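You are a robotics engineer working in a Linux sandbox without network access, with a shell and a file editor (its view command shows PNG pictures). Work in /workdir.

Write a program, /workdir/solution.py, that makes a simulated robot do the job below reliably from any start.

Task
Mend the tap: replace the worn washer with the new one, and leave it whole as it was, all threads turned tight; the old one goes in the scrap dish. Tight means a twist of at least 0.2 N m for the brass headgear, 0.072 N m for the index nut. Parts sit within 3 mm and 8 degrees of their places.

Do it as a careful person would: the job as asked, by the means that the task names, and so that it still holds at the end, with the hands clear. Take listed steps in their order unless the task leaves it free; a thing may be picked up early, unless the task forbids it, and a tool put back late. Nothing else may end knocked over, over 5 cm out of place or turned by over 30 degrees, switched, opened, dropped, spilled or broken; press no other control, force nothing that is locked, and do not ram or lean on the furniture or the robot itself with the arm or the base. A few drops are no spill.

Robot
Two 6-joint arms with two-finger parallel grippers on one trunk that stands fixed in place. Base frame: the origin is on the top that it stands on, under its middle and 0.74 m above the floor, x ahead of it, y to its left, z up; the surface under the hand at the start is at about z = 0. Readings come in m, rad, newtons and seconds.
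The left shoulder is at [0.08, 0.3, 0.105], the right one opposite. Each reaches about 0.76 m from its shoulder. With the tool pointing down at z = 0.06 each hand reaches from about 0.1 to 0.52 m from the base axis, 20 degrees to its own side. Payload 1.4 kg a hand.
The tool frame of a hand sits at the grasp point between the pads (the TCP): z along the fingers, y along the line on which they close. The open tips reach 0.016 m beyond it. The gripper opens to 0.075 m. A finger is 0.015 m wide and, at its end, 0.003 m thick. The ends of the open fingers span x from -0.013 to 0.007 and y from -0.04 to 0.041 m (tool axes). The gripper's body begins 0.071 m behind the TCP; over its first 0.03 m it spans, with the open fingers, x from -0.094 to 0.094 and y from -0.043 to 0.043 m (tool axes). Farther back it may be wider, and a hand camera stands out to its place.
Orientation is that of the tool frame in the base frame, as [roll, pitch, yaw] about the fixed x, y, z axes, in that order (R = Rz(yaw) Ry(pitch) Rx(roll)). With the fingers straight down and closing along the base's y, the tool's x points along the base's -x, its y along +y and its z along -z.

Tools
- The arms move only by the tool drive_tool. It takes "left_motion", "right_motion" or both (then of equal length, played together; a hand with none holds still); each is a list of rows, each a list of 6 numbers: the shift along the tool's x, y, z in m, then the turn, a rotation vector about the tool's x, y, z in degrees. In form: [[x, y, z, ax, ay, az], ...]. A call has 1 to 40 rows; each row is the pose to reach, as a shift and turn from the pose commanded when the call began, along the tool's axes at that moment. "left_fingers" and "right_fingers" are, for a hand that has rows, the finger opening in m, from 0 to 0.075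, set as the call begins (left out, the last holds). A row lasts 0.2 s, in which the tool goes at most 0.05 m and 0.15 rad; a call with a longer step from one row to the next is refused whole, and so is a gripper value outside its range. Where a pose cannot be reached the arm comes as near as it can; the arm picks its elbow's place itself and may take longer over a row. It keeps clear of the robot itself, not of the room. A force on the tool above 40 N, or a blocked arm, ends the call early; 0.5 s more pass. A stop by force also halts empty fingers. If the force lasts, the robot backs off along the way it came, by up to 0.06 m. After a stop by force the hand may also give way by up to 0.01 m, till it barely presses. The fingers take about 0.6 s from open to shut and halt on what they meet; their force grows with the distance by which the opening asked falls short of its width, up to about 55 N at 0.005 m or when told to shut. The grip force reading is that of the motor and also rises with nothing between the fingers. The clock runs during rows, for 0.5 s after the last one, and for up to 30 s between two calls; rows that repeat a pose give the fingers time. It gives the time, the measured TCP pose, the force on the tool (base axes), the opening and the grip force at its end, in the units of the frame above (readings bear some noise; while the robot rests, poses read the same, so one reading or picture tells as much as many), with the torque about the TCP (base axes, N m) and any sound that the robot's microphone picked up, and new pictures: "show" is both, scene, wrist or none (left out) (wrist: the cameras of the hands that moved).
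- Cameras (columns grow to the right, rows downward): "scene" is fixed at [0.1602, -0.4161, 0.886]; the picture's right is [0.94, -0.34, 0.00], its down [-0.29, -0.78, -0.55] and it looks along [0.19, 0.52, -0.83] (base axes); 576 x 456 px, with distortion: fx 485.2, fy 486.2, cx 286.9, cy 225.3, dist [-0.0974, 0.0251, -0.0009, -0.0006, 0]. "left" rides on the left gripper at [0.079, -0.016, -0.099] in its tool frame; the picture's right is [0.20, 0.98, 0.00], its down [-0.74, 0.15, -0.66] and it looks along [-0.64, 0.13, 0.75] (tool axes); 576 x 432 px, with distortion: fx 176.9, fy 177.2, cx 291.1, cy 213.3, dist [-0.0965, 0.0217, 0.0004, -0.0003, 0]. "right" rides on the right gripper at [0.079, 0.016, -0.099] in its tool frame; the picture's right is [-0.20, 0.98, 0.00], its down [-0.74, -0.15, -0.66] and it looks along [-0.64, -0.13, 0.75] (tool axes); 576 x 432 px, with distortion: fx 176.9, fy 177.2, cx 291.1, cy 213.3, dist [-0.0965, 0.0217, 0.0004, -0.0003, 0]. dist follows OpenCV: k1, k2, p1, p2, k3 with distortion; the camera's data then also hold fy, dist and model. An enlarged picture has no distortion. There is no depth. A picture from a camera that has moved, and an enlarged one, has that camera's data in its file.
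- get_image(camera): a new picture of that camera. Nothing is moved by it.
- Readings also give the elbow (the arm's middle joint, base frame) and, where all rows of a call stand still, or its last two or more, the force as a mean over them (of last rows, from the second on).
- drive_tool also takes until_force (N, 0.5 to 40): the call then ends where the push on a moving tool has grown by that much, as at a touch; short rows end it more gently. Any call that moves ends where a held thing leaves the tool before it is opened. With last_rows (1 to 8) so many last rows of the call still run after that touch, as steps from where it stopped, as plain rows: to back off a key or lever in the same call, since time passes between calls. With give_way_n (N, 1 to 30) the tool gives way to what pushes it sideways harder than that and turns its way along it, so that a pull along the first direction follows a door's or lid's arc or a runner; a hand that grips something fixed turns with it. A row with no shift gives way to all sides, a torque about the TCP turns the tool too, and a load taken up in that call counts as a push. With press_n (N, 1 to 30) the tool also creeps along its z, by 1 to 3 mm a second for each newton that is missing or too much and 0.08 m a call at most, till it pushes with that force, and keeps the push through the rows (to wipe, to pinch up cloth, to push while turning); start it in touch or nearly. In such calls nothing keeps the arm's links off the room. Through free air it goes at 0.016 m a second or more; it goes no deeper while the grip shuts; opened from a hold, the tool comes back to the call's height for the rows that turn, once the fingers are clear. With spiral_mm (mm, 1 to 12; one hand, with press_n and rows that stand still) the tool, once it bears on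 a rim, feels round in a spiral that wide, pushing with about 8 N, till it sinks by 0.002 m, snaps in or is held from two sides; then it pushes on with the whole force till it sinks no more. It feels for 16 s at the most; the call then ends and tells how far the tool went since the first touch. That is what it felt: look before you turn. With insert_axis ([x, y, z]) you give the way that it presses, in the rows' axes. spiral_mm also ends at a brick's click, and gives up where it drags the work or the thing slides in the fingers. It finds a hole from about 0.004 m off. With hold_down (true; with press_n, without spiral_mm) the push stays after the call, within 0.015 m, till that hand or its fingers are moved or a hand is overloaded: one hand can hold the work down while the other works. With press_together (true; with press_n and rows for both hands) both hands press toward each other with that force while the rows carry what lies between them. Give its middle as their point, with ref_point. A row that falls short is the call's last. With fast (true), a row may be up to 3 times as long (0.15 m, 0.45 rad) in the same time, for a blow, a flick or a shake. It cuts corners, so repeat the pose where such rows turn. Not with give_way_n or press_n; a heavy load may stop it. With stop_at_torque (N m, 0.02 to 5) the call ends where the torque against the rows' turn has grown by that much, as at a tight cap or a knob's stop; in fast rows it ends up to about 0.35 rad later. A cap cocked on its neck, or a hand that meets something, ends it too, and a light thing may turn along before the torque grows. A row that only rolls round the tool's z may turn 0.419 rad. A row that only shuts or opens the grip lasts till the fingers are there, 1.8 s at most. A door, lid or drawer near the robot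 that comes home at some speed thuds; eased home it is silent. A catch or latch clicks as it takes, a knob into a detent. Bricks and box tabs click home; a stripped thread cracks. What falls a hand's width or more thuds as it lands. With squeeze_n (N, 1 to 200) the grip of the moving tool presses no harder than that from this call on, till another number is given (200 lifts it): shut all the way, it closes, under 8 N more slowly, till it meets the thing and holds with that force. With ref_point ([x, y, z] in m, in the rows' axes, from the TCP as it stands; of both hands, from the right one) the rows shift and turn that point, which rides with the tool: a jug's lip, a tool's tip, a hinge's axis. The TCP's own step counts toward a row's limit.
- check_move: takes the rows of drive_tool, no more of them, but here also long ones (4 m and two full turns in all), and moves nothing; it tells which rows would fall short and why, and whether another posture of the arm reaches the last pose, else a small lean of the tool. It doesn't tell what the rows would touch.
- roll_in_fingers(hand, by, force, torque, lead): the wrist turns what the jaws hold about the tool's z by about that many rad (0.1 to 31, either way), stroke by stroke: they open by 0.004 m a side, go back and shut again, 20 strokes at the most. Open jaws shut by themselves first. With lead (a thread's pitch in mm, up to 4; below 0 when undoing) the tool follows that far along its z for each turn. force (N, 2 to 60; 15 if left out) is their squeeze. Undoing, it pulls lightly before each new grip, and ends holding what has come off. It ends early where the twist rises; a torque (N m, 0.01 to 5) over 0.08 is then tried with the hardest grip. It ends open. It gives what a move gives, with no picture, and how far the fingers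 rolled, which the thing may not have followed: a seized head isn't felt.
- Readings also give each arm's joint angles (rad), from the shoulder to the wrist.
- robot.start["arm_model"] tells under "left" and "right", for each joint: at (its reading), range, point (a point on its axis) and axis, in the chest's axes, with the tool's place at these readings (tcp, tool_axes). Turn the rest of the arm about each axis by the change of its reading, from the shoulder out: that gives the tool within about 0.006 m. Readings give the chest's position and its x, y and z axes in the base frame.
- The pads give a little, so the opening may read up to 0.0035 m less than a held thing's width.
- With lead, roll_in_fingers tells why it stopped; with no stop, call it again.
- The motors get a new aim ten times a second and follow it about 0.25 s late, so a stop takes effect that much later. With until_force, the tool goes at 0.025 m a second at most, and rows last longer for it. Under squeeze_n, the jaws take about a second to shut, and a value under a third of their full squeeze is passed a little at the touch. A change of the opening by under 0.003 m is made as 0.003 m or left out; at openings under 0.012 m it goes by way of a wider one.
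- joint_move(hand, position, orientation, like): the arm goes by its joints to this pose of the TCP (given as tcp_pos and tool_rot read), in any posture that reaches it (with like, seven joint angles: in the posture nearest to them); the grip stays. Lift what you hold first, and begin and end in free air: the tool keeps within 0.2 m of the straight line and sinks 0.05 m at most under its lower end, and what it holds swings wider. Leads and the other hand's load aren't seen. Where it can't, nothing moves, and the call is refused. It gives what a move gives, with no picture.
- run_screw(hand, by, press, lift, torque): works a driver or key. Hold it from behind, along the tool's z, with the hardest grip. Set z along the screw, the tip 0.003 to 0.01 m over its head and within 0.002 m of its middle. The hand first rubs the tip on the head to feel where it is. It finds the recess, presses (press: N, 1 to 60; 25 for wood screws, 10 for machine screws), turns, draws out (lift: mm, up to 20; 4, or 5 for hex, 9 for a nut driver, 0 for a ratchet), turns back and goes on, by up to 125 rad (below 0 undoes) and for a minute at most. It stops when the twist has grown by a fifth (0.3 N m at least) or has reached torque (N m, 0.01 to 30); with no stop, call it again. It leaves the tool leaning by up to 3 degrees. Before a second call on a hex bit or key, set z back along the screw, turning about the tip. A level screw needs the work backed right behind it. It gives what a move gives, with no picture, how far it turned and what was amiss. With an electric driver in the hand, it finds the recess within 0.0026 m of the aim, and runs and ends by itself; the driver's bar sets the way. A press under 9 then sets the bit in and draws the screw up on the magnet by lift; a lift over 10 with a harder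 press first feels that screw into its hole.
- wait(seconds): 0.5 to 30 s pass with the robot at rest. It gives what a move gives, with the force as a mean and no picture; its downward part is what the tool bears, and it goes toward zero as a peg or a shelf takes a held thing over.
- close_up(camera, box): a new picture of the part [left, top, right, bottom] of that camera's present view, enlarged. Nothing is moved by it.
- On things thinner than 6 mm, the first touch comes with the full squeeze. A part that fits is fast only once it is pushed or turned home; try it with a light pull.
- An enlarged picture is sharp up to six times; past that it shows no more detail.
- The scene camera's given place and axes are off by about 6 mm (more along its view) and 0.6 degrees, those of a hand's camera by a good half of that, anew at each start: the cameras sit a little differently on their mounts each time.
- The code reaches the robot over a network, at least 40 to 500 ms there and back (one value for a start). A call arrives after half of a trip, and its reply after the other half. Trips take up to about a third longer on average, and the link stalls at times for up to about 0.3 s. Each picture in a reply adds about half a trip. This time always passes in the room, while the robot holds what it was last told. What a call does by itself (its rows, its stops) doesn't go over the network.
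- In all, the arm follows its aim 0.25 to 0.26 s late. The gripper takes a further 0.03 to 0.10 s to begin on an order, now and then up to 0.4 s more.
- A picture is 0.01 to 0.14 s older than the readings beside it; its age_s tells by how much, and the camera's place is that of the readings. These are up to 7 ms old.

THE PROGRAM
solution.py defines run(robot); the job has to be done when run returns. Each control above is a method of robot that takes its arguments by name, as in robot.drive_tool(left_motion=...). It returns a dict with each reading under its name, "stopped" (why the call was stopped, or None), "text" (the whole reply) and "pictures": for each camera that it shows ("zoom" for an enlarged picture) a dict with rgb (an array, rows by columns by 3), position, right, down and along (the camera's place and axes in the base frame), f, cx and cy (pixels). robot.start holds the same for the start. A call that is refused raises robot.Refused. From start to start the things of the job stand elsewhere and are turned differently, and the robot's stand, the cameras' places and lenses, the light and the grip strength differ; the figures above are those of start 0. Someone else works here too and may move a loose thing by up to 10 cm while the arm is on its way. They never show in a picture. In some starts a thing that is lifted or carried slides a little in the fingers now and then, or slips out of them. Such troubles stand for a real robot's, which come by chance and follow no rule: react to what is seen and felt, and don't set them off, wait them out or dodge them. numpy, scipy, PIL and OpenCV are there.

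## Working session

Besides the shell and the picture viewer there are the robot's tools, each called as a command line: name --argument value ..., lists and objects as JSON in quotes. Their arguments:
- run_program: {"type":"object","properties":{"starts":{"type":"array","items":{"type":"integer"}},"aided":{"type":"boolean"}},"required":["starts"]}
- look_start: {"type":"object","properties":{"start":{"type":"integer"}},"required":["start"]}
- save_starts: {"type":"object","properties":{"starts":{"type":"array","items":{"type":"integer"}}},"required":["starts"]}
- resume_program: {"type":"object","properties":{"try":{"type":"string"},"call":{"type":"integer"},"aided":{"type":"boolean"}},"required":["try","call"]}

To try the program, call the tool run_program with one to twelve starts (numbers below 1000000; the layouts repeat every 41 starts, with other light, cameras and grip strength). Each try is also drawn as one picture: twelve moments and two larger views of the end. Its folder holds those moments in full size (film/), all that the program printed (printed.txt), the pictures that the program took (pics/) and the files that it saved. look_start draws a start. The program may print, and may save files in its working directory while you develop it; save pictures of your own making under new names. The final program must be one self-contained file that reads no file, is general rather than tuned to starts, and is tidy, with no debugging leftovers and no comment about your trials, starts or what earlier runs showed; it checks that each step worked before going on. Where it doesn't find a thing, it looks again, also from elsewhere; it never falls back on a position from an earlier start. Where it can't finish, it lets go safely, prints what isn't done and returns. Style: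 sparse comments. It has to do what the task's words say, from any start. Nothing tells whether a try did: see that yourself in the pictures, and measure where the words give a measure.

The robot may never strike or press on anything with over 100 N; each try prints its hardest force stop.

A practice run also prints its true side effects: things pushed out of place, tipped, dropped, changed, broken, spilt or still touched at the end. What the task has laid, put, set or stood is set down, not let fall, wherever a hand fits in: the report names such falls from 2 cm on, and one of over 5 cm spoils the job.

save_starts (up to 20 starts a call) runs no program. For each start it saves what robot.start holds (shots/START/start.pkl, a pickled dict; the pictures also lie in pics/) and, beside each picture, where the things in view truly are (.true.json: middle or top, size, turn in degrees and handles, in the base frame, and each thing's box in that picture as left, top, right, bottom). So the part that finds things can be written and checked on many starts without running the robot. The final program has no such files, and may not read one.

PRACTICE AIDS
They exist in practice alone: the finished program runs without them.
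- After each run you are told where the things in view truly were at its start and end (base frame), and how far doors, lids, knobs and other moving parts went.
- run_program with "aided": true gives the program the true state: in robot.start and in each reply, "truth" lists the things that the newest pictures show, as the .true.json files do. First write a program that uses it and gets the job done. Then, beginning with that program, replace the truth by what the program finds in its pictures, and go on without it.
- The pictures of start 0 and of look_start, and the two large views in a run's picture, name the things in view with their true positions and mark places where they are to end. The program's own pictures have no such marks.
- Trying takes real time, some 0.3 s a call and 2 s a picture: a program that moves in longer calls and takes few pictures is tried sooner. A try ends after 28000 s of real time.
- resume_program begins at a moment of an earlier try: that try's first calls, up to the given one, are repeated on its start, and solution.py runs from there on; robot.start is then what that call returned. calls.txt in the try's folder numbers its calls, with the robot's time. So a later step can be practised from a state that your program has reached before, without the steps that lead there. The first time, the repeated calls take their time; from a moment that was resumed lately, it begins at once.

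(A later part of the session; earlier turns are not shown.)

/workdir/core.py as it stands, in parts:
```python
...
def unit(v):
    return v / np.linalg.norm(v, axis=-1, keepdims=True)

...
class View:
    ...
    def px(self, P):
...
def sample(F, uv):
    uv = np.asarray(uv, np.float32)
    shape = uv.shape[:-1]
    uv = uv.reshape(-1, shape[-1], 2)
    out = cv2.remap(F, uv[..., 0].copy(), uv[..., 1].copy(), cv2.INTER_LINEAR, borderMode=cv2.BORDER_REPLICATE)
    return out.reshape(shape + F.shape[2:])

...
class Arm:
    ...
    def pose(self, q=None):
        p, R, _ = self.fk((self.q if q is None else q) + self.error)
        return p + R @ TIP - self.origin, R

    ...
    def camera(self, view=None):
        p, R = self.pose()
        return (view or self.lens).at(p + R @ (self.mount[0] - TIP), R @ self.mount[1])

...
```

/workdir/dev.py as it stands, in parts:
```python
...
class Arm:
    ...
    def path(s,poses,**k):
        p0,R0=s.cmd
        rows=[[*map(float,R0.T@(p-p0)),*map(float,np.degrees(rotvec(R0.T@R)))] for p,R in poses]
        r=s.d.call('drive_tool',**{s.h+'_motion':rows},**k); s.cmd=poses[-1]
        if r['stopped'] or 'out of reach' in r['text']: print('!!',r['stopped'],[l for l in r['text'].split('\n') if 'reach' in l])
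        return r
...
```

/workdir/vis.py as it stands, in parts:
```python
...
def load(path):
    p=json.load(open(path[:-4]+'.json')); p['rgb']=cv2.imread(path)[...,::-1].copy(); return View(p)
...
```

```bash
cd /workdir && ls && cat core.py && cat harness.py && cat solution.py
```

```text
__pycache__
ba.py
core.py
dev.py
harness.py
kin.py
last.sh
mont.py
pics
runs
shots
solution.py
start0
tab.py
vis.py
import numpy as np, cv2
from scipy.ndimage import gaussian_filter1d
from scipy.spatial.transform import Rotation

X, Y, Z = np.eye(3)
DOWN = np.diag([-1.0, 1.0, -1.0])
JOINTS = [0, 1, 3, 4, 5, 6]
TIP = np.array([0.0, 0.0, 0.016])
TILT = np.radians(15)
BOARD = dict(x=-0.03, half=(0.135, 0.25), top=0.009)
PLATE = dict(half=(0.06, 0.075), top=0.021, round=0.0015)

class Trouble(Exception):
    pass

def unit(v):
    return v / np.linalg.norm(v, axis=-1, keepdims=True)

def rot(v):
    return cv2.Rodrigues(np.asarray(v, float).reshape(3, 1))[0]

def rotvec(R):
    w = np.array([R[2, 1] - R[1, 2], R[0, 2] - R[2, 0], R[1, 0] - R[0, 1]]) / 2
    s, c = np.linalg.norm(w), (np.trace(R) - 1) / 2
    if s < 1e-6:
        return w if c > 0 else cv2.Rodrigues(R)[0].ravel()
    return w / s * np.arctan2(s, c)

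def square(M):
    U, _, V = np.linalg.svd(np.array(M, float))
    return U @ V

def attitude(yaw, tilt=TILT):
    return rot(Z * yaw) @ rot(-Y * tilt) @ DOWN

class View:
    def __init__(self, pic):
        self.rgb = np.asarray(pic['rgb'])
        self.c = np.array(pic['position'], float)
        self.R = square(np.array([pic['right'], pic['down'], pic['along']]).T)
        self.f = np.array([pic['f'], pic.get('fy', pic['f'])])
        self.pp = np.array([pic['cx'], pic['cy']])
        self.dist = pic.get('dist')
        self.h, self.w = self.rgb.shape[:2]

    def at(self, c, R):
        v = object.__new__(View)
        v.__dict__.update(self.__dict__, c=c, R=R)
        return v

    def px(self, P):
        d = (P - self.c) @ self.R
        xy = d[..., :2] / np.maximum(d[..., 2:], 1e-3)
        if self.dist is not None:
            k1, k2, p1, p2, _ = self.dist
            x, y = xy[..., 0], xy[..., 1]
            r = x * x + y * y
            g = 1 + k1 * r + k2 * r * r
            xy = np.stack([x * g + 2 * p1 * x * y + p2 * (r + 2 * x * x),
                           y * g + p1 * (r + 2 * y * y) + 2 * p2 * x * y], -1)
        return xy * self.f + self.pp

    def ray(self, uv):
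        xy = (np.array(uv, float) - self.pp) / self.f
        if self.dist is not None:
            xy = cv2.undistortPoints(xy.reshape(-1, 1, 2), np.eye(3), np.array(self.dist, float)).reshape(xy.shape)
        return unit(np.concatenate([xy, np.ones(xy.shape[:-1] + (1,))], -1) @ self.R.T)

    def on_level(self, uv, z):
        r = self.ray(uv)
        return self.c + r * ((z - self.c[2]) / r[..., 2:])

    def inside(self, uv, margin=3):
        return (uv > margin).all(-1) & (uv < [self.w - 1 - margin, self.h - 1 - margin]).all(-1)

def sample(F, uv):
    uv = np.asarray(uv, np.float32)
    shape = uv.shape[:-1]
    uv = uv.reshape(-1, shape[-1], 2)
    out = cv2.remap(F, uv[..., 0].copy(), uv[..., 1].copy(), cv2.INTER_LINEAR, borderMode=cv2.BORDER_REPLICATE)
    return out.reshape(shape + F.shape[2:])

def scan(F, uv, n, reach, sigma=1.0):
    s = np.arange(-reach - 3, reach + 3.01, 0.5)
    profile = sample(F, uv[:, None] + s[None, :, None] * n[:, None])
    g = gaussian_filter1d(profile, sigma * 2, axis=1, order=1, mode='nearest') * 2
    if g.ndim == 3:
        g = np.linalg.norm(g, axis=2)
    k, i = g[:, 6:-6].argmax(1) + 6, np.arange(len(uv))
    a, b, c = g[i, k - 1], g[i, k], g[i, k + 1]
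    return s[k] + 0.25 * np.clip((a - c) / np.minimum(a - 2 * b + c, -1e-9), -2, 2), b * ((b >= a) & (b >= c))

def board_relative(view, blur=0.8):
    I = cv2.GaussianBlur(view.rgb.astype(np.float32), (0, 0), blur) + 4
    L = np.log(I)
    green = (2 * L[..., 1] - L[..., 0] - L[..., 2] > 0.3) & (L[..., 1] > L[..., 0] + 0.03) & (L[..., 1] > L[..., 2]) & (I[..., 1] > 40)
    return I / (np.median(I[green], 0) if green.sum() > 200 else np.float32([105, 145, 105]))

def bench_edges(c):
    P, N, T, kind = [], [], [], []
    for axis, sign in [(0, 1), (0, -1), (1, 1), (1, -1)]:
        n, t = np.eye(3)[axis] * sign, np.eye(3)[1 - axis]
        half, rho = PLATE['half'], PLATE['round']
        beyond = c @ n - half[axis]
        e = n * (half[axis] - rho) + Z * (BOARD['top'] + rho if beyond > 0 else PLATE['top'] - rho)
        m = unit(np.cross(t, e - c))
        m *= np.sign(m @ n)
        P.append(e + m * rho + np.linspace(-1, 1, 40)[:, None] * (half[1 - axis] - 0.004) * t)
        N += [m] * 40
        kind += [2 if beyond > 0.012 else 0] * 40
        half = BOARD['half']
        e = X * BOARD['x'] + Z * BOARD['top'] + n * half[axis]
        P.append(e + np.linspace(-1, 1, 100)[:, None] * (half[1 - axis] - 0.006) * t)
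        N += [-n] * 100
        kind += [1] * 100
        T += [t] * 140
    return np.concatenate(P), np.array(N), np.array(T), np.array(kind)

def edge_normals(v, P, N, T):
    uv = v.px(P)
    t = unit(v.px(P + T * 1e-4) - uv + 1e-12)
    n = np.stack([t[:, 1], -t[:, 0]], 1)
    n *= np.sign(((v.px(P + N * 1e-4) - uv) * n).sum(1))[:, None]
    return uv, n, v.inside(uv) & (unit(P - v.c) @ v.R[:, 2] > 0.3)

def fit_bench(v, rough=False):
    I = board_relative(v)
    F = [I[..., 1] - 0.62 * I[..., 2], I[..., 1] - 0.62 * I[..., 0]]
    if rough:
        L = np.log(I)
        G = np.exp(-((L[..., 1] - L[..., 0]) ** 2 + (L[..., 1] - L[..., 2]) ** 2) / (2 * 0.15 ** 2))
        G = cv2.GaussianBlur(G.astype(np.float32), (0, 0), 2)
        grid = np.arange(-0.2, 0.2001, 0.008) * v.f[0]
        shifts = np.stack(np.meshgrid(grid, grid), -1).reshape(-1, 1, 2)
        best = (-np.inf,)
        for roll in np.radians([-6, -3, 0, 3, 6]):
            u = v.at(v.c, v.R @ rot(Z * roll))
            P, N, T, kind = bench_edges(u.c)
            uv, n, ok = edge_normals(u, P, N, T)
            uv, n = uv[ok & (kind != 1)], n[ok & (kind != 1)] * 0.018 * v.f[0]
            score = (sample(G, shifts + uv + n) - sample(G, shifts + uv - n)).sum(1)
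            if score.max() > best[0]:
                best = (score.max(), u, uv.mean(0), shifts[score.argmax(), 0])
        _, u, middle, shift = best
        v = u.at(u.c, rot(np.cross(u.ray(middle + shift), u.ray(middle))) @ u.R)
    for i, reach in enumerate([12, 8, 6, 12, 8, 5, 3, 2, 2] if rough else [10, 6, 4, 2, 2]):
        P, N, T, kind = bench_edges(v.c)
        uv, n, ok = edge_normals(v, P, N, T)
        if rough and i < 3:
            ok &= kind != 1
            kind = kind * 0
        ok &= kind < 2
        P, kind, uv, n = P[ok], kind[ok], uv[ok], n[ok]
        offset, strength = np.zeros((2, len(P)))
        for k in set(kind):
            offset[kind == k], strength[kind == k] = scan(F[k], uv[kind == k], n[kind == k], reach)
        e = uv + n * offset[:, None]
        out, ins = np.log(sample(I, e + n * 4)), np.log(sample(I, e - n * 4))
        good = (strength > 0.015) & (np.abs(out[:, 1] - out[:, 0]) < 0.15) & (np.abs(out[:, 1] - out[:, 2]) < 0.17)
        good &= np.where(kind == 0, ins[:, 2] - ins[:, 1], ins[:, 0] - ins[:, 1]) > 0.25
        P, n, e, kind = P[good], n[good], e[good], kind[good]
        for _ in range(3):
            def residual(x):
                return ((v.at(v.c + x[:3], rot(x[3:]) @ v.R).px(P) - e) * n).sum(1)
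            r = residual(np.zeros(6))
            J = np.array([(residual(d * 1e-5) - r) / 1e-5 for d in np.eye(6)]).T
            w = 1 / (1 + (r / (reach * 0.25)) ** 2)
            H = J.T @ (J * w[:, None]) + np.diag([1e3] * 3 + [30] * 3)
            x = -np.linalg.solve(H, J.T @ (w * r))
            v = v.at(v.c + x[:3], rot(x[3:]) @ v.R)
    v.obs = (P, n, e, kind, r)
    v.info = H
    return v

class Arm:
    def __init__(self, robot, side):
        self.robot, self.side = robot, side
        start = robot.start
        model, chest = start['arm_model'][side], np.array(start['chest position'])
        self.zero, self.limits = np.array(model['at'])[JOINTS], np.array(model['range'])[JOINTS]
        self.points, self.axes = np.array(model['point'])[JOINTS] + chest, unit(np.array(model['axis'])[JOINTS])
        self.tool = (np.array(model['tcp']) + chest, square(np.array(model['tool_axes']).T))
        self.lag = np.array([[8, 19, 11, 18, 17, 14], [-8, -24, -18, -18, -17, -15]]) * 1e-3
        self.error = np.zeros(6)
        self.origin = np.zeros(3)
        self.aim = None
        self.take(start)
        self.lens = View(start['pictures'][side])
        p, R = self.read
        self.mount = (R.T @ (self.lens.c - p), R.T @ self.lens.R)

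    def fk(self, q):
        R, t, axes, points = np.eye(3), np.zeros(3), [], []
        for a, p, d in zip(self.axes, self.points, q - self.zero):
            axes.append(R @ a)
            points.append(R @ p + t)
            Q = rot(a * d)
            t, R = t + R @ (p - Q @ p), R @ Q
        p, axes = R @ self.tool[0] + t, np.array(axes)
        return p, R @ self.tool[1], np.vstack([np.cross(axes, p - np.array(points)).T, axes.T])

    def ik(self, p, R, q):
        for _ in range(60):
            p0, R0, J = self.fk(q)
            e = np.r_[p - p0, rotvec(R @ R0.T)]
            if np.abs(e).max() < 1e-6:
                return q
            d = np.linalg.solve(J.T @ J + 1e-7 * np.eye(6), J.T @ e)
            q = q + d * min(1, 0.3 / np.abs(d).max())
        return None

    def take(self, reply):
        get = lambda key: np.array(reply[self.side + '_' + key])
        p, R = get('tcp_pos'), Rotation.from_euler('xyz', get('tool_rot')).as_matrix()
        q = get('joint angles')[JOINTS]
        p0, R0, J = self.fk(q)
        w = np.array([1e4] * 3 + [2e3] * 3)
        A = np.vstack([J * w[:, None], np.eye(6) * 2500])
        self.q = q + np.linalg.lstsq(A, np.r_[np.r_[p - p0, rotvec(R @ R0.T)] * w, np.zeros(6)], rcond=None)[0]
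        self.read = (p, R)
        self.gap, self.force, self.torque = float(get('finger_gap')), get('contact_force'), get('ft_torque')
        self.reply = reply
        return reply

    def pose(self, q=None):
        p, R, _ = self.fk((self.q if q is None else q) + self.error)
        return p + R @ TIP - self.origin, R

    def joints(self, p, R, near=None):
        q = self.ik(p + self.origin - R @ TIP, R, (self.q if near is None else near) + self.error)
        if q is None:
            raise Trouble('a place is out of reach')
        return q - self.error

    def bearing(self, p):
        d = p + self.origin - self.points[0]
        return np.arctan2(d[1], d[0])

    def jump(self, p, R):
        q = self.joints(p, R)
        p, R, _ = self.fk(q)
        self.take(self.robot.joint_move(hand=self.side, position=p.tolist(), orientation=Rotation.from_matrix(R).as_euler('xyz').tolist()))
        self.aim = q

    def send(self, aims, **options):
        steps, last = [], self.aim
        for q in aims:
            q = np.clip(q, self.limits[:, 0] + 0.02, self.limits[:, 1] - 0.02)
            (p0, R0, _), (p, R, _) = self.fk(last), self.fk(q)
            n = int(max(np.linalg.norm(p - p0) / 0.045, np.linalg.norm(rotvec(R0.T @ R)) / 0.14)) + 1
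            steps += [last + (q - last) * (k + 1) / n for k in range(n)]
            last = q
        for k in range(0, len(steps), 40):
            p0, R0, _ = self.fk(self.aim)
            rows = []
            for q in steps[k:k + 40]:
                p, R, _ = self.fk(q)
                rows.append(np.r_[R0.T @ (p - p0), np.degrees(rotvec(R0.T @ R))].tolist())
            reply = self.take(self.robot.drive_tool(**{self.side + '_motion': rows}, **options))
            self.aim = q
            if reply['stopped'] or 'out of reach' in reply['text']:
                print('!!', reply['stopped'], [l for l in reply['text'].split('\n') if 'reach' in l])
        return reply

    def follow(self, path, hold=3, learn=True, **options):
        middle = self.lag.mean(0)
        aims, last, lead = [], self.q, middle
        for q in path:
            d = q - last
            lead = np.where(d > 3e-4, self.lag[0], np.where(d < -3e-4, self.lag[1], lead))
            aims.append(q + lead)
            last = q
        before = self.q
        self.send(aims + aims[-1:] * hold + [last + middle], **options)
        if learn:
            tail = last - ([before] + list(path))[max(0, len(path) - 4)]
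            for j in range(6):
                if abs(tail[j]) > 0.012 and abs(last[j] - self.q[j]) < 0.02:
                    self.lag[int(tail[j] < 0), j] += 0.4 * (last[j] - self.q[j])

    def line(self, p, R, step=0.03, turn=0.11, start=None):
        q = self.q if start is None else start
        p0, R0 = self.pose(q)
        w = rotvec(R0.T @ R)
        n = int(max(np.linalg.norm(p - p0) / step, np.linalg.norm(w) / turn)) + 1
        path = []
        for k in range(1, n + 1):
            q = self.joints(p0 + (p - p0) * k / n, R0 @ rot(w * k / n), q)
            path.append(q)
        return path

    def move(self, p, R, step=0.03, **options):
        self.follow(self.line(np.array(p, float), R, step), **options)

    def fingers(self, gap, rows=4, **options):
        self.send([self.aim] * rows, **{self.side + '_fingers': float(gap)}, **options)

    def camera(self, view=None):
        p, R = self.pose()
        return (view or self.lens).at(p + R @ (self.mount[0] - TIP), R @ self.mount[1])

    def picture(self, point=None, half=48):
        if point is None:
            return self.camera(View(self.robot.get_image(camera=self.side)['pictures'][self.side]))
        size = np.array([half, half * 0.75])
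        uv = np.clip(self.camera().px(np.array(point, float)), size, [self.lens.w, self.lens.h] - size)
        reply = self.robot.close_up(camera=self.side, box=[int(a) for a in np.r_[uv - size, uv + size]])
        return self.camera(View(reply['pictures']['zoom']))

    def correct(self, view):
        R = view.R @ self.mount[1].T
        self.error = self.ik(view.c + self.origin - R @ self.mount[0], R, self.q + self.error) - self.q
import pickle,os,numpy as np,cv2
from core import *
np.set_printoptions(precision=2,suppress=True,linewidth=220)
class Rob:
    """Counts calls and keeps the newest truth."""
    def __init__(s,robot,n=0):
        s.r=robot; s.start=robot.start; s.n=n; s.truth={}; s.Refused=robot.Refused; s.see(robot.start); s.k=0
    def see(s,r):
        for t in r.get('truth') or []: s.truth[t['name']]=t
    def __getattr__(s,name):
        if name.startswith('__'): raise AttributeError
        def f(**k):
            r=getattr(s.r,name)(**k); s.n+=1; s.see(r); s.last=r
            for l in r['text'].split('\n'):
                if 'sound' in l or 'heard' in l: print('  ##',s.n,l)
            return r
        return f
    def __reduce__(s): return (type(None),())
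def keep(rob,tag,view,arm=None,**k):
    d=dict(view=view,n=rob.n,truth=dict(rob.truth),**k)
    if arm: d.update(q=arm.q,aim=arm.aim,error=arm.error,mount=arm.mount,gap=arm.gap,pose=arm.pose(),origin=arm.origin)
    rob.k+=1; pickle.dump(d,open(f'v_{rob.k:03d}_{tag}.pkl','wb'))
def show(arm,tag='',target=None):
    p,R=arm.pose(); z=R[:,2]; yaw=np.degrees(np.arctan2(-R[0,1],R[1,1]))
    print(arm.robot.n,tag,'p',(p-(0 if target is None else target))*1000,f'yaw {yaw:.1f} tilt {np.degrees(np.arctan2(-R[2,0],-R[2,2])):.1f} side {np.degrees(np.arcsin(R[2,1])):.1f}','lag',np.round((arm.aim-arm.q-arm.lag.mean(0))*1000),'F',arm.force,'T',arm.torque,f'gap {arm.gap*1000:.1f}',arm.reply.get(arm.side+'_grasp_force'))
def checkpoint(rob,obj,tag):
    pickle.dump((rob.n,obj),open(f'cp_{tag}.pkl','wb')); print('checkpoint',tag,'call',rob.n)
def draw(v,pts,out=None,col=(255,0,255),up=2,im=None):
    if im is None: im=cv2.resize(v.rgb,None,fx=up,fy=up,interpolation=cv2.INTER_CUBIC)
    for u in np.asarray(pts).reshape(-1,2):
        if np.abs(u).max()<5000:
            x,y=(int(round(a)) for a in (u+.5)*up-.5); cv2.rectangle(im,(x,y),(x+(up>1),y+(up>1)),col,-1)
    if out: cv2.imwrite(out,im[...,::-1])
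    return im
import sys; sys.path.insert(0,'/workdir')
from harness import *
def run(robot):
    rob=Rob(robot); L=Arm(rob,'left')
    T=np.array(rob.truth['index nut']['centre']); T[2]=0; L.origin=T
    p,R=L.pose(); L.jump(np.array([p[0]-.02,p[1]+.02,.19]),attitude(0,.35))
    az=L.bearing(np.zeros(3))
    L.move([0,0,.19],attitude(az,.35)); 
    def look(tag,rough=False):
        v=L.picture(); u=fit_bench(v,rough); e=L.error; L.correct(u); keep(rob,tag,u,L)
        print(tag,'err',L.error*1000,'jump',(u.c-v.c)*1000,np.degrees(rotvec(u.R@v.R.T)),len(u.obs[0]))
    look('wide',True)
    for dy,z in [(0,.165),(50,.165),(0,.165),(-50,.165),(0,.165)]:
        P=np.array([0,0,z]); L.move(P,attitude(az+np.radians(dy))); show(L,'hover',P); look('wide')
        keep(rob,'zoom',L.picture([0,0,.05],110),L)
    for P in ([-.05,-.14,.16],[-.05,-.14,.08],[-.05,-.14,.16],[-.11,0.0,.16],[-.11,0.11,.16],[-.11,0.11,.05]):
        P=np.array(P); L.move(P,attitude(L.bearing(P))); show(L,'hover',P); look('wide')
        if P[2]==.08:
            for g in (.075,.02,.075):
                L.fingers(g); keep(rob,'fing',L.picture(L.pose()[0],72),L)
    print(L.lag*1000)
```

View /workdir/start0/pics/000_scene.png

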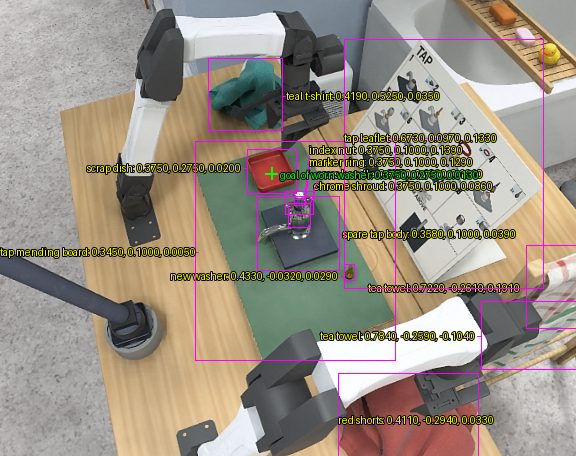

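```bash
cd /workdir && ls runs runs/009_start0 runs/009_start0/pics pics | head -150; cat mont.py; cat last.sh; cat runs/009_start0/printed.txt
```

```text
pics:

runs:
002_start1
003_start0
004_start0
005_start0
006_start0
007_start3
008_start0
008_start16
008_start5
008_start9
009_start0

runs/009_start0:
calls.txt
film
film.png
pics
printed.txt
solution.py
v_001_wide.pkl
v_002_wide.pkl
v_003_zoom.pkl
v_004_wide.pkl
v_005_zoom.pkl
v_006_wide.pkl
v_007_zoom.pkl
v_008_wide.pkl
v_009_zoom.pkl
v_010_wide.pkl
v_011_zoom.pkl
v_012_wide.pkl
v_013_wide.pkl
v_014_fing.pkl
v_015_fing.pkl
v_016_fing.pkl
v_017_wide.pkl
v_018_wide.pkl
v_019_wide.pkl
v_020_wide.pkl

runs/009_start0/pics:
000_left.json
000_left.png
000_right.json
000_right.png
000_scene.json
000_scene.png
003_left.json
003_left.png
006_left.json
006_left.png
007_zoom.json
007_zoom.png
009_left.json
009_left.png
010_zoom.json
010_zoom.png
013_left.json
013_left.png
014_zoom.json
014_zoom.png
016_left.json
016_left.png
017_zoom.json
017_zoom.png
020_left.json
020_left.png
021_zoom.json
021_zoom.png
023_left.json
023_left.png
026_left.json
026_left.png
028_zoom.json
028_zoom.png
030_zoom.json
030_zoom.png
033_zoom.json
033_zoom.png
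035_left.json
035_left.png
038_left.json
038_left.png
040_left.json
040_left.png
043_left.json
043_left.png
import sys
from PIL import Image
def mont(files,out,cols=2,w=None):
    ims=[Image.open(f).convert('RGB') for f in files]
    if w: ims=[i.resize((w,int(i.height*w/i.width)),Image.LANCZOS) for i in ims]
    W=max(i.width for i in ims);H=max(i.height for i in ims)
    rows=(len(ims)+cols-1)//cols
    M=Image.new('RGB',(W*cols,H*rows))
    for k,i in enumerate(ims): M.paste(i,((k%cols)*W,(k//cols)*H))
    M.save(out)
if __name__=='__main__':
    mont(sys.argv[4:],sys.argv[1],int(sys.argv[2]),int(sys.argv[3]) or None)
#!/bin/bash
# newest run folders
n=$(ls /workdir/runs | tail -1 | cut -c1-3); ls -d /workdir/runs/${n}_*
wide err [ 30.54 -25.52  10.6   12.04  39.41  57.54] jump [-12.19  -6.65   4.64] [ 0.69 -0.72  2.12] 284
4 hover p [ 0.39 -0.45 -0.28] yaw -32.5 tilt 15.2 side -0.1 lag [ 1.  1. -3.  5.  2.  1.] F [-0.9  0.9 -0.8] T [ 0.   -0.08  0.03] gap 75.1 0.0
wide err [ -3.7  -37.79  29.47   2.55   6.27  18.39] jump [ 4.2  11.18 -0.54] [-1.17  0.47 -0.7 ] 295
7 hover p [-0.77  1.17  0.86] yaw 17.4 tilt 14.9 side -0.0 lag [ 2.  3. -2. -2.  2.  5.] F [-0.5  0.6 -0.2] T [-0.03  0.02 -0.04] gap 75.1 0.0
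wide err [ 24.31 -28.93  15.17  11.07  23.93  52.94] jump [-3.12 -9.5  -0.85] [ 0.43 -0.57  0.47] 303
10 hover p [-0.11  0.02 -0.96] yaw -32.3 tilt 14.7 side 0.1 lag [-1. -5.  3. -3. -3. -2.] F [ 0.6 -0.2 -0.4] T [-0.03 -0.01  0.  ] gap 75.1 0.0
wide err [  9.18 -35.65  25.06   5.39  17.12  31.99] jump [ 2.31  5.83 -0.37] [-0.14 -0.08 -0.39] 304
13 hover p [0.58 0.52 0.05] yaw -82.2 tilt 15.1 side 0.2 lag [ 1.  3. -5.  5. -2. -2.] F [ 0.2  0.5 -1.3] T [ 0.   -0.04  0.02] gap 75.1 0.1
wide err [-26.78 -26.65   8.3   19.23   1.57   5.62] jump [6.46 9.71 0.22] [-0.52  0.35  0.45] 286
16 hover p [ 0.16  0.56 -1.29] yaw -32.6 tilt 14.7 side -0.1 lag [ 2. -4.  0. -1.  2.  4.] F [ 1.3 -0.8  1.6] T [ 0.04  0.02 -0.01] gap 75.1 0.0
wide err [ -5.95 -35.5   24.97   6.17   5.77  19.97] jump [-4.58 -5.42 -1.57] [-0.14 -0.26 -0.34] 257
19 hover p [-2.68 -1.37  3.05] yaw -52.3 tilt 15.2 side -0.3 lag [-4.  2.  7. -5.  4. -2.] F [ 1.7 -2.1  1.9] T [0.03 0.   0.01] gap 75.1 0.0
wide err [  8.03 -97.42 146.36 -68.25  11.82  32.79] jump [-7.66  0.71 -5.84] [-0.6  -0.63 -0.  ] 250
21 hover p [-1.89  0.57 -9.5 ] yaw -52.5 tilt 13.8 side 0.0 lag [ -2. -13.  -8.   4.   0.   3.] F [ 0.8 -1.5  0.4] T [-0.02  0.02  0.  ] gap 75.1 0.0
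wide err [ 14.32 -50.15  64.53 -20.88  22.83  43.33] jump [ 2.96 -8.16  2.86] [0.87 0.07 0.37] 224
29 hover p [ 1.34 -1.19 -1.5 ] yaw -52.0 tilt 14.9 side 0.2 lag [-1. -9. 10. -2. -4. -1.] F [ 3.  -4.4  3.2] T [ 0.05 -0.01  0.01] gap 75.1 0.1
wide err [   8.43 -104.37  165.07  -76.78   13.84   34.09] jump [-1.57  5.98 -3.18] [-0.65 -0.06 -0.31] 247
31 hover p [-1.56  3.19  4.94] yaw -44.5 tilt 15.3 side -0.1 lag [  5.  11.   5. -12.   4.   8.] F [-0.5  0.6  0.5] T [0.08 0.02 0.01] gap 75.1 0.0
wide err [ 25.17 -36.19  14.79  12.43  30.23  50.78] jump [  5.43 -10.95  20.33] [ 0.75 -0.17  0.21] 391
33 hover p [ 1.95 -1.28  3.4 ] yaw -23.9 tilt 15.8 side 0.0 lag [-2.  2.  8.  1. -0.  0.] F [ 0.2 -0.8 -0.7] T [0.01 0.01 0.  ] gap 75.1 0.0
wide err [ 17.24 -44.36   8.63  21.63  23.36  41.89] jump [-1.35  2.3   2.61] [-0.34 -0.17 -0.14] 404
35 hover p [-1.81 -0.15 -2.4 ] yaw -23.5 tilt 14.7 side 0.1 lag [-6. -1. -7.  3. -5. -9.] F [0.6 0.4 0.4] T [-0.02 -0.03 -0.02] gap 75.1 0.1
wide err [ 18.84 -48.19  11.48  28.39  24.01  48.43] jump [-2.03 -0.13  0.48] [0.08 0.32 0.28] 266
[[  7.3   17.91  11.84  15.81  19.08  18.11]
 [ -7.98 -24.16 -10.38 -21.82 -18.07 -16.61]]
```

```bash
cd /workdir && python3 mont.py /tmp/m.png 2 576 runs/009_start0/pics/{006_left,007_zoom,028_zoom,030_zoom}.png; ls runs/00[3-7]*/pics | head -120
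```

```text
runs/003_start0/pics:
000_left.json
000_left.png
000_right.json
000_right.png
000_scene.json
000_scene.png
001_zoom.json
001_zoom.png
002_zoom.json
002_zoom.png
003_zoom.json
003_zoom.png
004_zoom.json
004_zoom.png
005_zoom.json
005_zoom.png
006_zoom.json
006_zoom.png
007_zoom.json
007_zoom.png
008_zoom.json
008_zoom.png
009_zoom.json
009_zoom.png
010_zoom.json
010_zoom.png
011_zoom.json
011_zoom.png

runs/004_start0/pics:
000_left.json
000_left.png
000_right.json
000_right.png
000_scene.json
000_scene.png
010_left.json
010_left.png
011_zoom.json
011_zoom.png
012_zoom.json
012_zoom.png
013_zoom.json
013_zoom.png
080_left.json
080_left.png
081_zoom.json
081_zoom.png

runs/005_start0/pics:
000_left.json
000_left.png
000_right.json
000_right.png
000_scene.json
000_scene.png
006_left.json
006_left.png
007_zoom.json
007_zoom.png
008_zoom.json
008_zoom.png

runs/006_start0/pics:
000_left.json
000_left.png
000_right.json
000_right.png
000_scene.json
000_scene.png
004_left.json
004_left.png
005_zoom.json
005_zoom.png
008_left.json
008_left.png
009_zoom.json
009_zoom.png
011_left.json
011_left.png
012_zoom.json
012_zoom.png
015_left.json
015_left.png
016_zoom.json
016_zoom.png
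018_left.json
018_left.png
019_zoom.json
019_zoom.png
021_left.json
021_left.png
022_zoom.json
022_zoom.png
025_left.json
025_left.png
026_zoom.json
026_zoom.png
028_left.json
028_left.png
029_zoom.json
029_zoom.png
032_left.json
032_left.png
033_zoom.json
033_zoom.png
035_left.json
035_left.png
036_zoom.json
036_zoom.png
039_left.json
039_left.png
040_zoom.json
040_zoom.png
042_left.json
042_left.png
043_zoom.json
043_zoom.png
051_right.json
```

View /tmp/m.png

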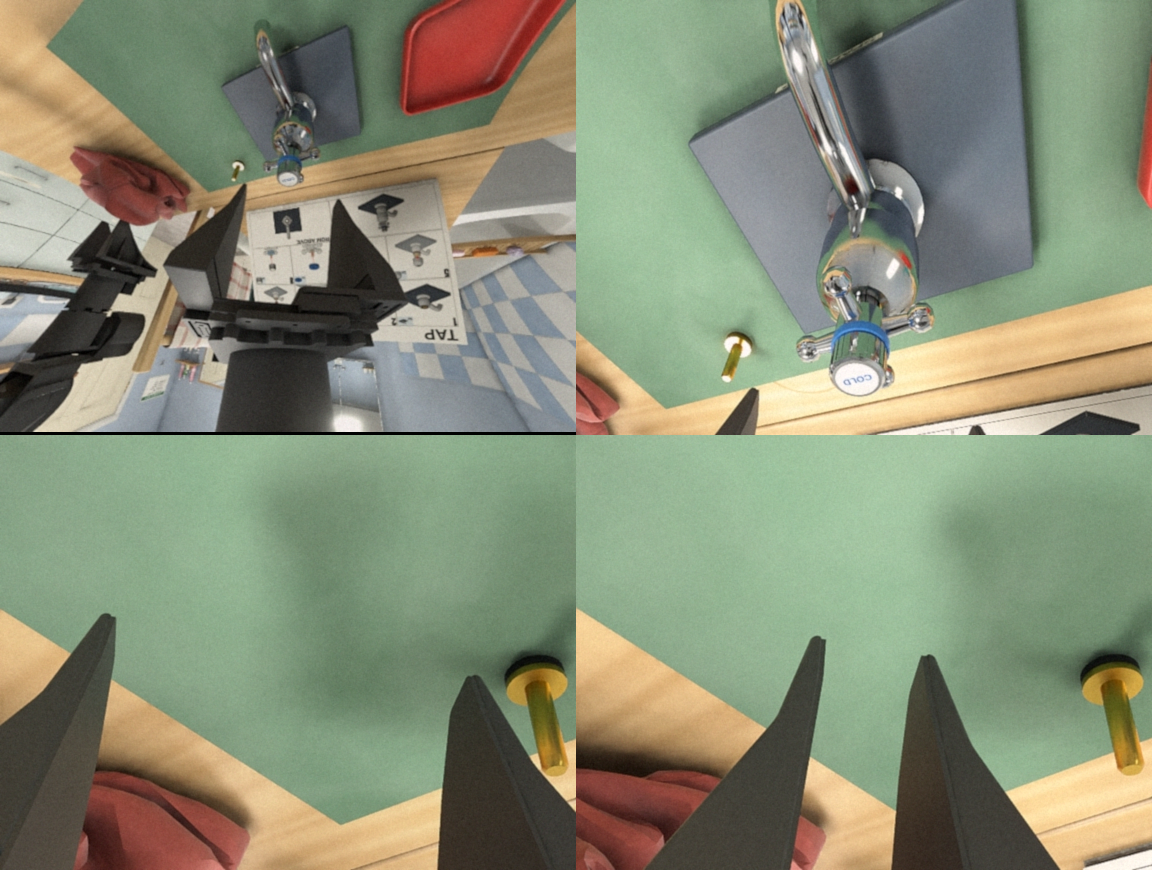

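```bash
cd /workdir && ls runs/006_start0/pics | tail -14; python3 mont.py /tmp/m.png 3 480 runs/005_start0/pics/{007_zoom,008_zoom}.png $(ls runs/006_start0/pics/*zoom.png | tail -4)
```

```text
058_zoom.json
058_zoom.png
060_right.json
060_right.png
061_zoom.json
061_zoom.png
062_zoom.json
062_zoom.png
065_right.json
065_right.png
066_zoom.json
066_zoom.png
067_zoom.json
067_zoom.png
```

View /tmp/m.png

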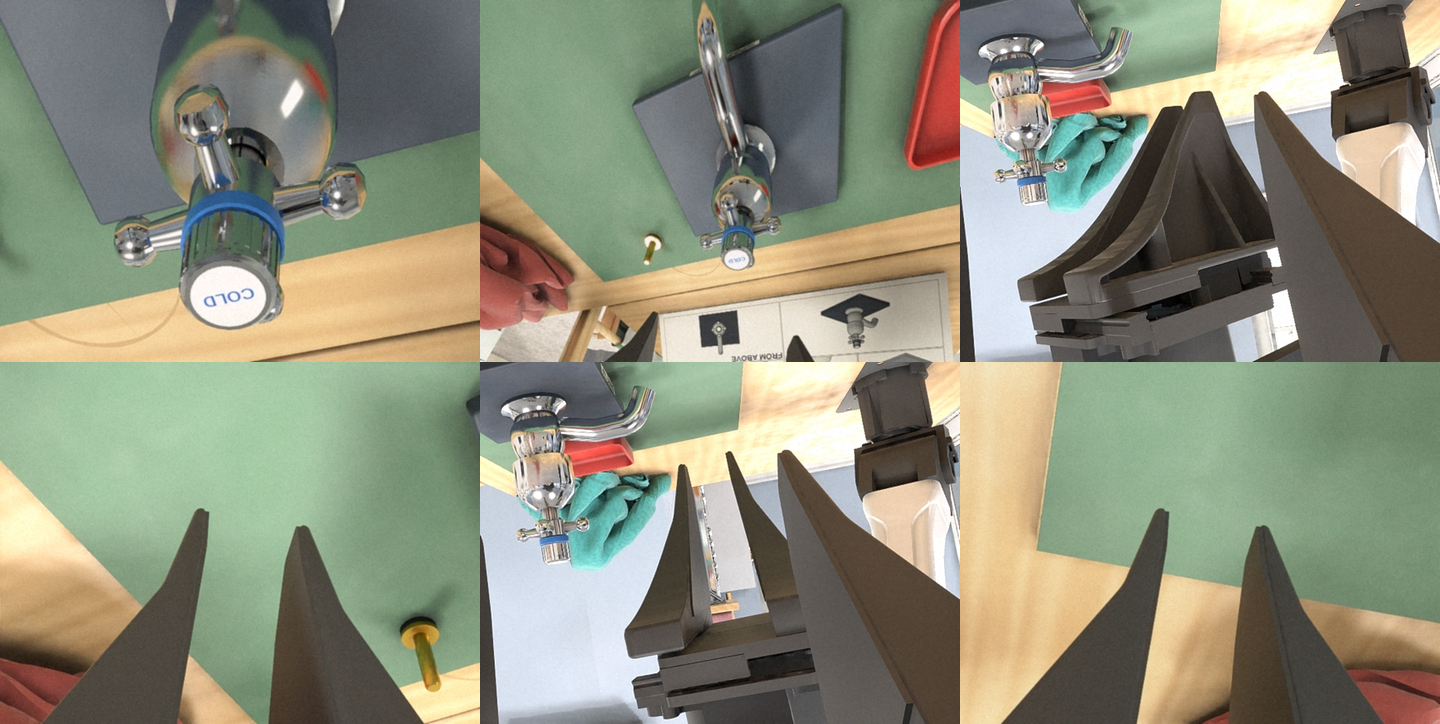

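```bash
cd /workdir && cat > /tmp/t.py <<'E'
import sys; sys.path.insert(0,'/workdir')
from harness import *
ims=[]
for k in (14,15):
    d=pickle.load(open(f'runs/009_start0/v_{k:03d}_fing.pkl','rb')); v=d['view']; p,R=d['pose']; print(d['gap'],v.f,v.pp,v.rgb.shape, d['mount'][0])
    for s in (-1,1):
        P=p+R@np.array([0.006,s*(d['gap']/2+.0015),0]); u=v.px(P); print(u)
        x,y=u.astype(int); c=v.rgb[max(0,y-45):y+45,max(0,x-45):x+45]
        ims.append(cv2.resize(c,(360,360),interpolation=cv2.INTER_CUBIC))
cv2.imwrite('/tmp/m.png',np.hstack(ims)[...,::-1])
E
python3 /tmp/t.py
```

```text
0.0751 [684.8 684.8] [288.2 295.6] (435, 576, 3) [ 0.08 -0.02 -0.1 ]
[ 97.57 164.62]
[481.4  232.02]
0.0203 [684.8 684.8] [288.2 295.6] (435, 576, 3) [ 0.08 -0.02 -0.1 ]
[238.91 189.44]
[353.27 209.52]
```

View /tmp/m.png

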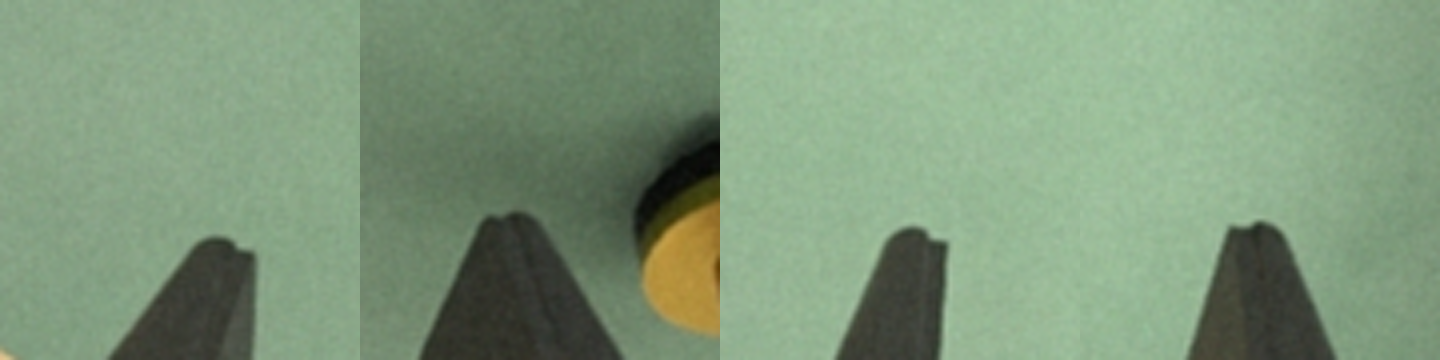

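```bash
cd /workdir && cat > /tmp/t.py <<'E'
import sys; sys.path.insert(0,'/workdir')
from harness import *
def tipmarks(v,p,R,gap):
    # v camera in the same frame as p,R
    out=[]
    m=p+R@[.006,0,0]; up=unit(np.cross(R[:,1],m-v.c)); up*=np.sign(up@R[:,2])
    a,b=np.arange(-.012,.01201,.0001),np.arange(.010,-.0121,-.0001)
    G=cv2.GaussianBlur(v.rgb[...,1].astype(np.float32),(0,0),.7)
    for s in (-1,1):
        P=m+R[:,1]*s*(gap/2+.0015)+a[None,:,None]*R[:,1]+b[:,None,None]*up
        I=sample(G,v.px(P))
        dark=np.percentile(I[-40:],10); light=np.median(I[:30]); M=(I<(dark+light)/2).astype(np.uint8)
        n,lab=cv2.connectedComponents(M); k=np.bincount(lab[-1,40:-40][lab[-1,40:-40]>0]).argmax(); M=lab==k
        w=M.sum(1); top=np.argmax(w>=15); r,c=np.nonzero(M[top+5:top+20])
        out.append(P[top,0]+R[:,1]*c.mean()*1e-4)
    return np.array(out),m,up
D=[]
for k in (14,15,16):
    d=pickle.load(open(f'runs/009_start0/v_{k:03d}_fing.pkl','rb')); v=d['view']; p,R=d['pose']
    P,m,up=tipmarks(v,p,R,d['gap']); print(d['gap'],(P-m)@R[:,1]*1000,(P-m)@up*1000, np.diff((P-m)@R[:,1])*1000); D.append((d['gap'],np.diff((P-m)@R[:,1])[0]))
sc=(D[0][1]-D[1][1])/(D[0][0]-D[1][0]); print(sc, D[0][1]/sc-D[0][0], np.linalg.norm(m-v.c)*(1/sc-1))
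E
python3 /tmp/t.py
```

```text
0.0751 [-36.94  38.26] [-2.5 -1.9] [75.2]
0.0203 [-10.64  12.09] [-2.3 -2.2] [22.73]
0.0751 [-36.95  38.25] [-2.5 -1.9] [75.2]
0.95756291733775 0.0034328619339092786 0.006105943147801147
```

```bash
cd /workdir && cat >> /tmp/t.py <<'E'
class R0: pass
res=[]
for s in range(20):
    r=R0(); r.start=pickle.load(open(f'shots/{s}/start.pkl','rb'))
    for side in ('left','right'):
        A=Arm(r,side); v=A.camera(); p,R=A.pose()
        try:
            P,m,up=tipmarks(v,p,R,A.gap); y=(P-m)@R[:,1]*1000; u=(P-m)@up*1000
            res.append([y.mean(),u.mean(),y[1]-y[0],u[1]-u[0]]); print(s,side,np.array(res[-1]))
        except Exception as e: print(s,side,e)
print(np.median(res,0))
E
python3 /tmp/t.py | tail -41
```

```text
0 left [ 0.4  -2.45 75.59  0.7 ]
0 right [-2.98  5.05 70.44  9.9 ]
1 left [ 0.65 -0.35 78.15  0.1 ]
1 right [-3.05 -4.75 77.88  0.1 ]
2 left [ 1.07  0.65 76.4   1.1 ]
2 right [ 0.33  1.2  76.56  1.  ]
3 left [-2.57  2.6  81.72 -0.  ]
3 right attempt to get argmax of an empty sequence
4 left attempt to get argmax of an empty sequence
4 right attempt to get argmax of an empty sequence
5 left [-2.19 -3.95 76.08  0.1 ]
5 right [ 2.9   2.15 79.1  -0.1 ]
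6 left attempt to get argmax of an empty sequence
6 right [ 0.15  3.8  78.09  0.  ]
7 left attempt to get argmax of an empty sequence
7 right [-5.67 -0.1  83.96  0.4 ]
8 left [-1.18 -1.65 80.58  0.3 ]
8 right attempt to get argmax of an empty sequence
9 left [-1.15 -2.25 77.07  0.3 ]
9 right [-0.2  -1.15 81.26 -0.7 ]
10 left [ 0.72 -2.8  78.02 -0.2 ]
10 right [ 1.25  1.3  81.1   1.2 ]
11 left [ 3.36 -1.3  76.23  0.6 ]
11 right [ 1.62 -4.05 82.77 -1.1 ]
12 left [ 0.36  2.5  81.42  0.6 ]
12 right [-3.59  5.8  72.55  8.4 ]
13 left [-0.56 -3.9  79.56 -0.  ]
13 right [-1.39 -1.9  74.5   0.2 ]
14 left [ 0.19 -2.   83.94  0.2 ]
14 right [-1.51 -1.55 77.5  -0.7 ]
15 left [-3.33  2.35 77.12  0.3 ]
15 right [-7.05  1.45 83.83  0.3 ]
16 left [-4.38 -2.2  80.17 -0.6 ]
16 right attempt to get argmax of an empty sequence
17 left [ 1.44  2.1  80.27  0.2 ]
17 right [-1.84  3.15 72.77 13.7 ]
18 left attempt to get argmax of an empty sequence
18 right attempt to get argmax of an empty sequence
19 left [-0.92  0.9  84.43  0.2 ]
19 right [-0.09  2.35 77.09 -0.5 ]
[-0.56 -0.1  78.09  0.2 ]
```

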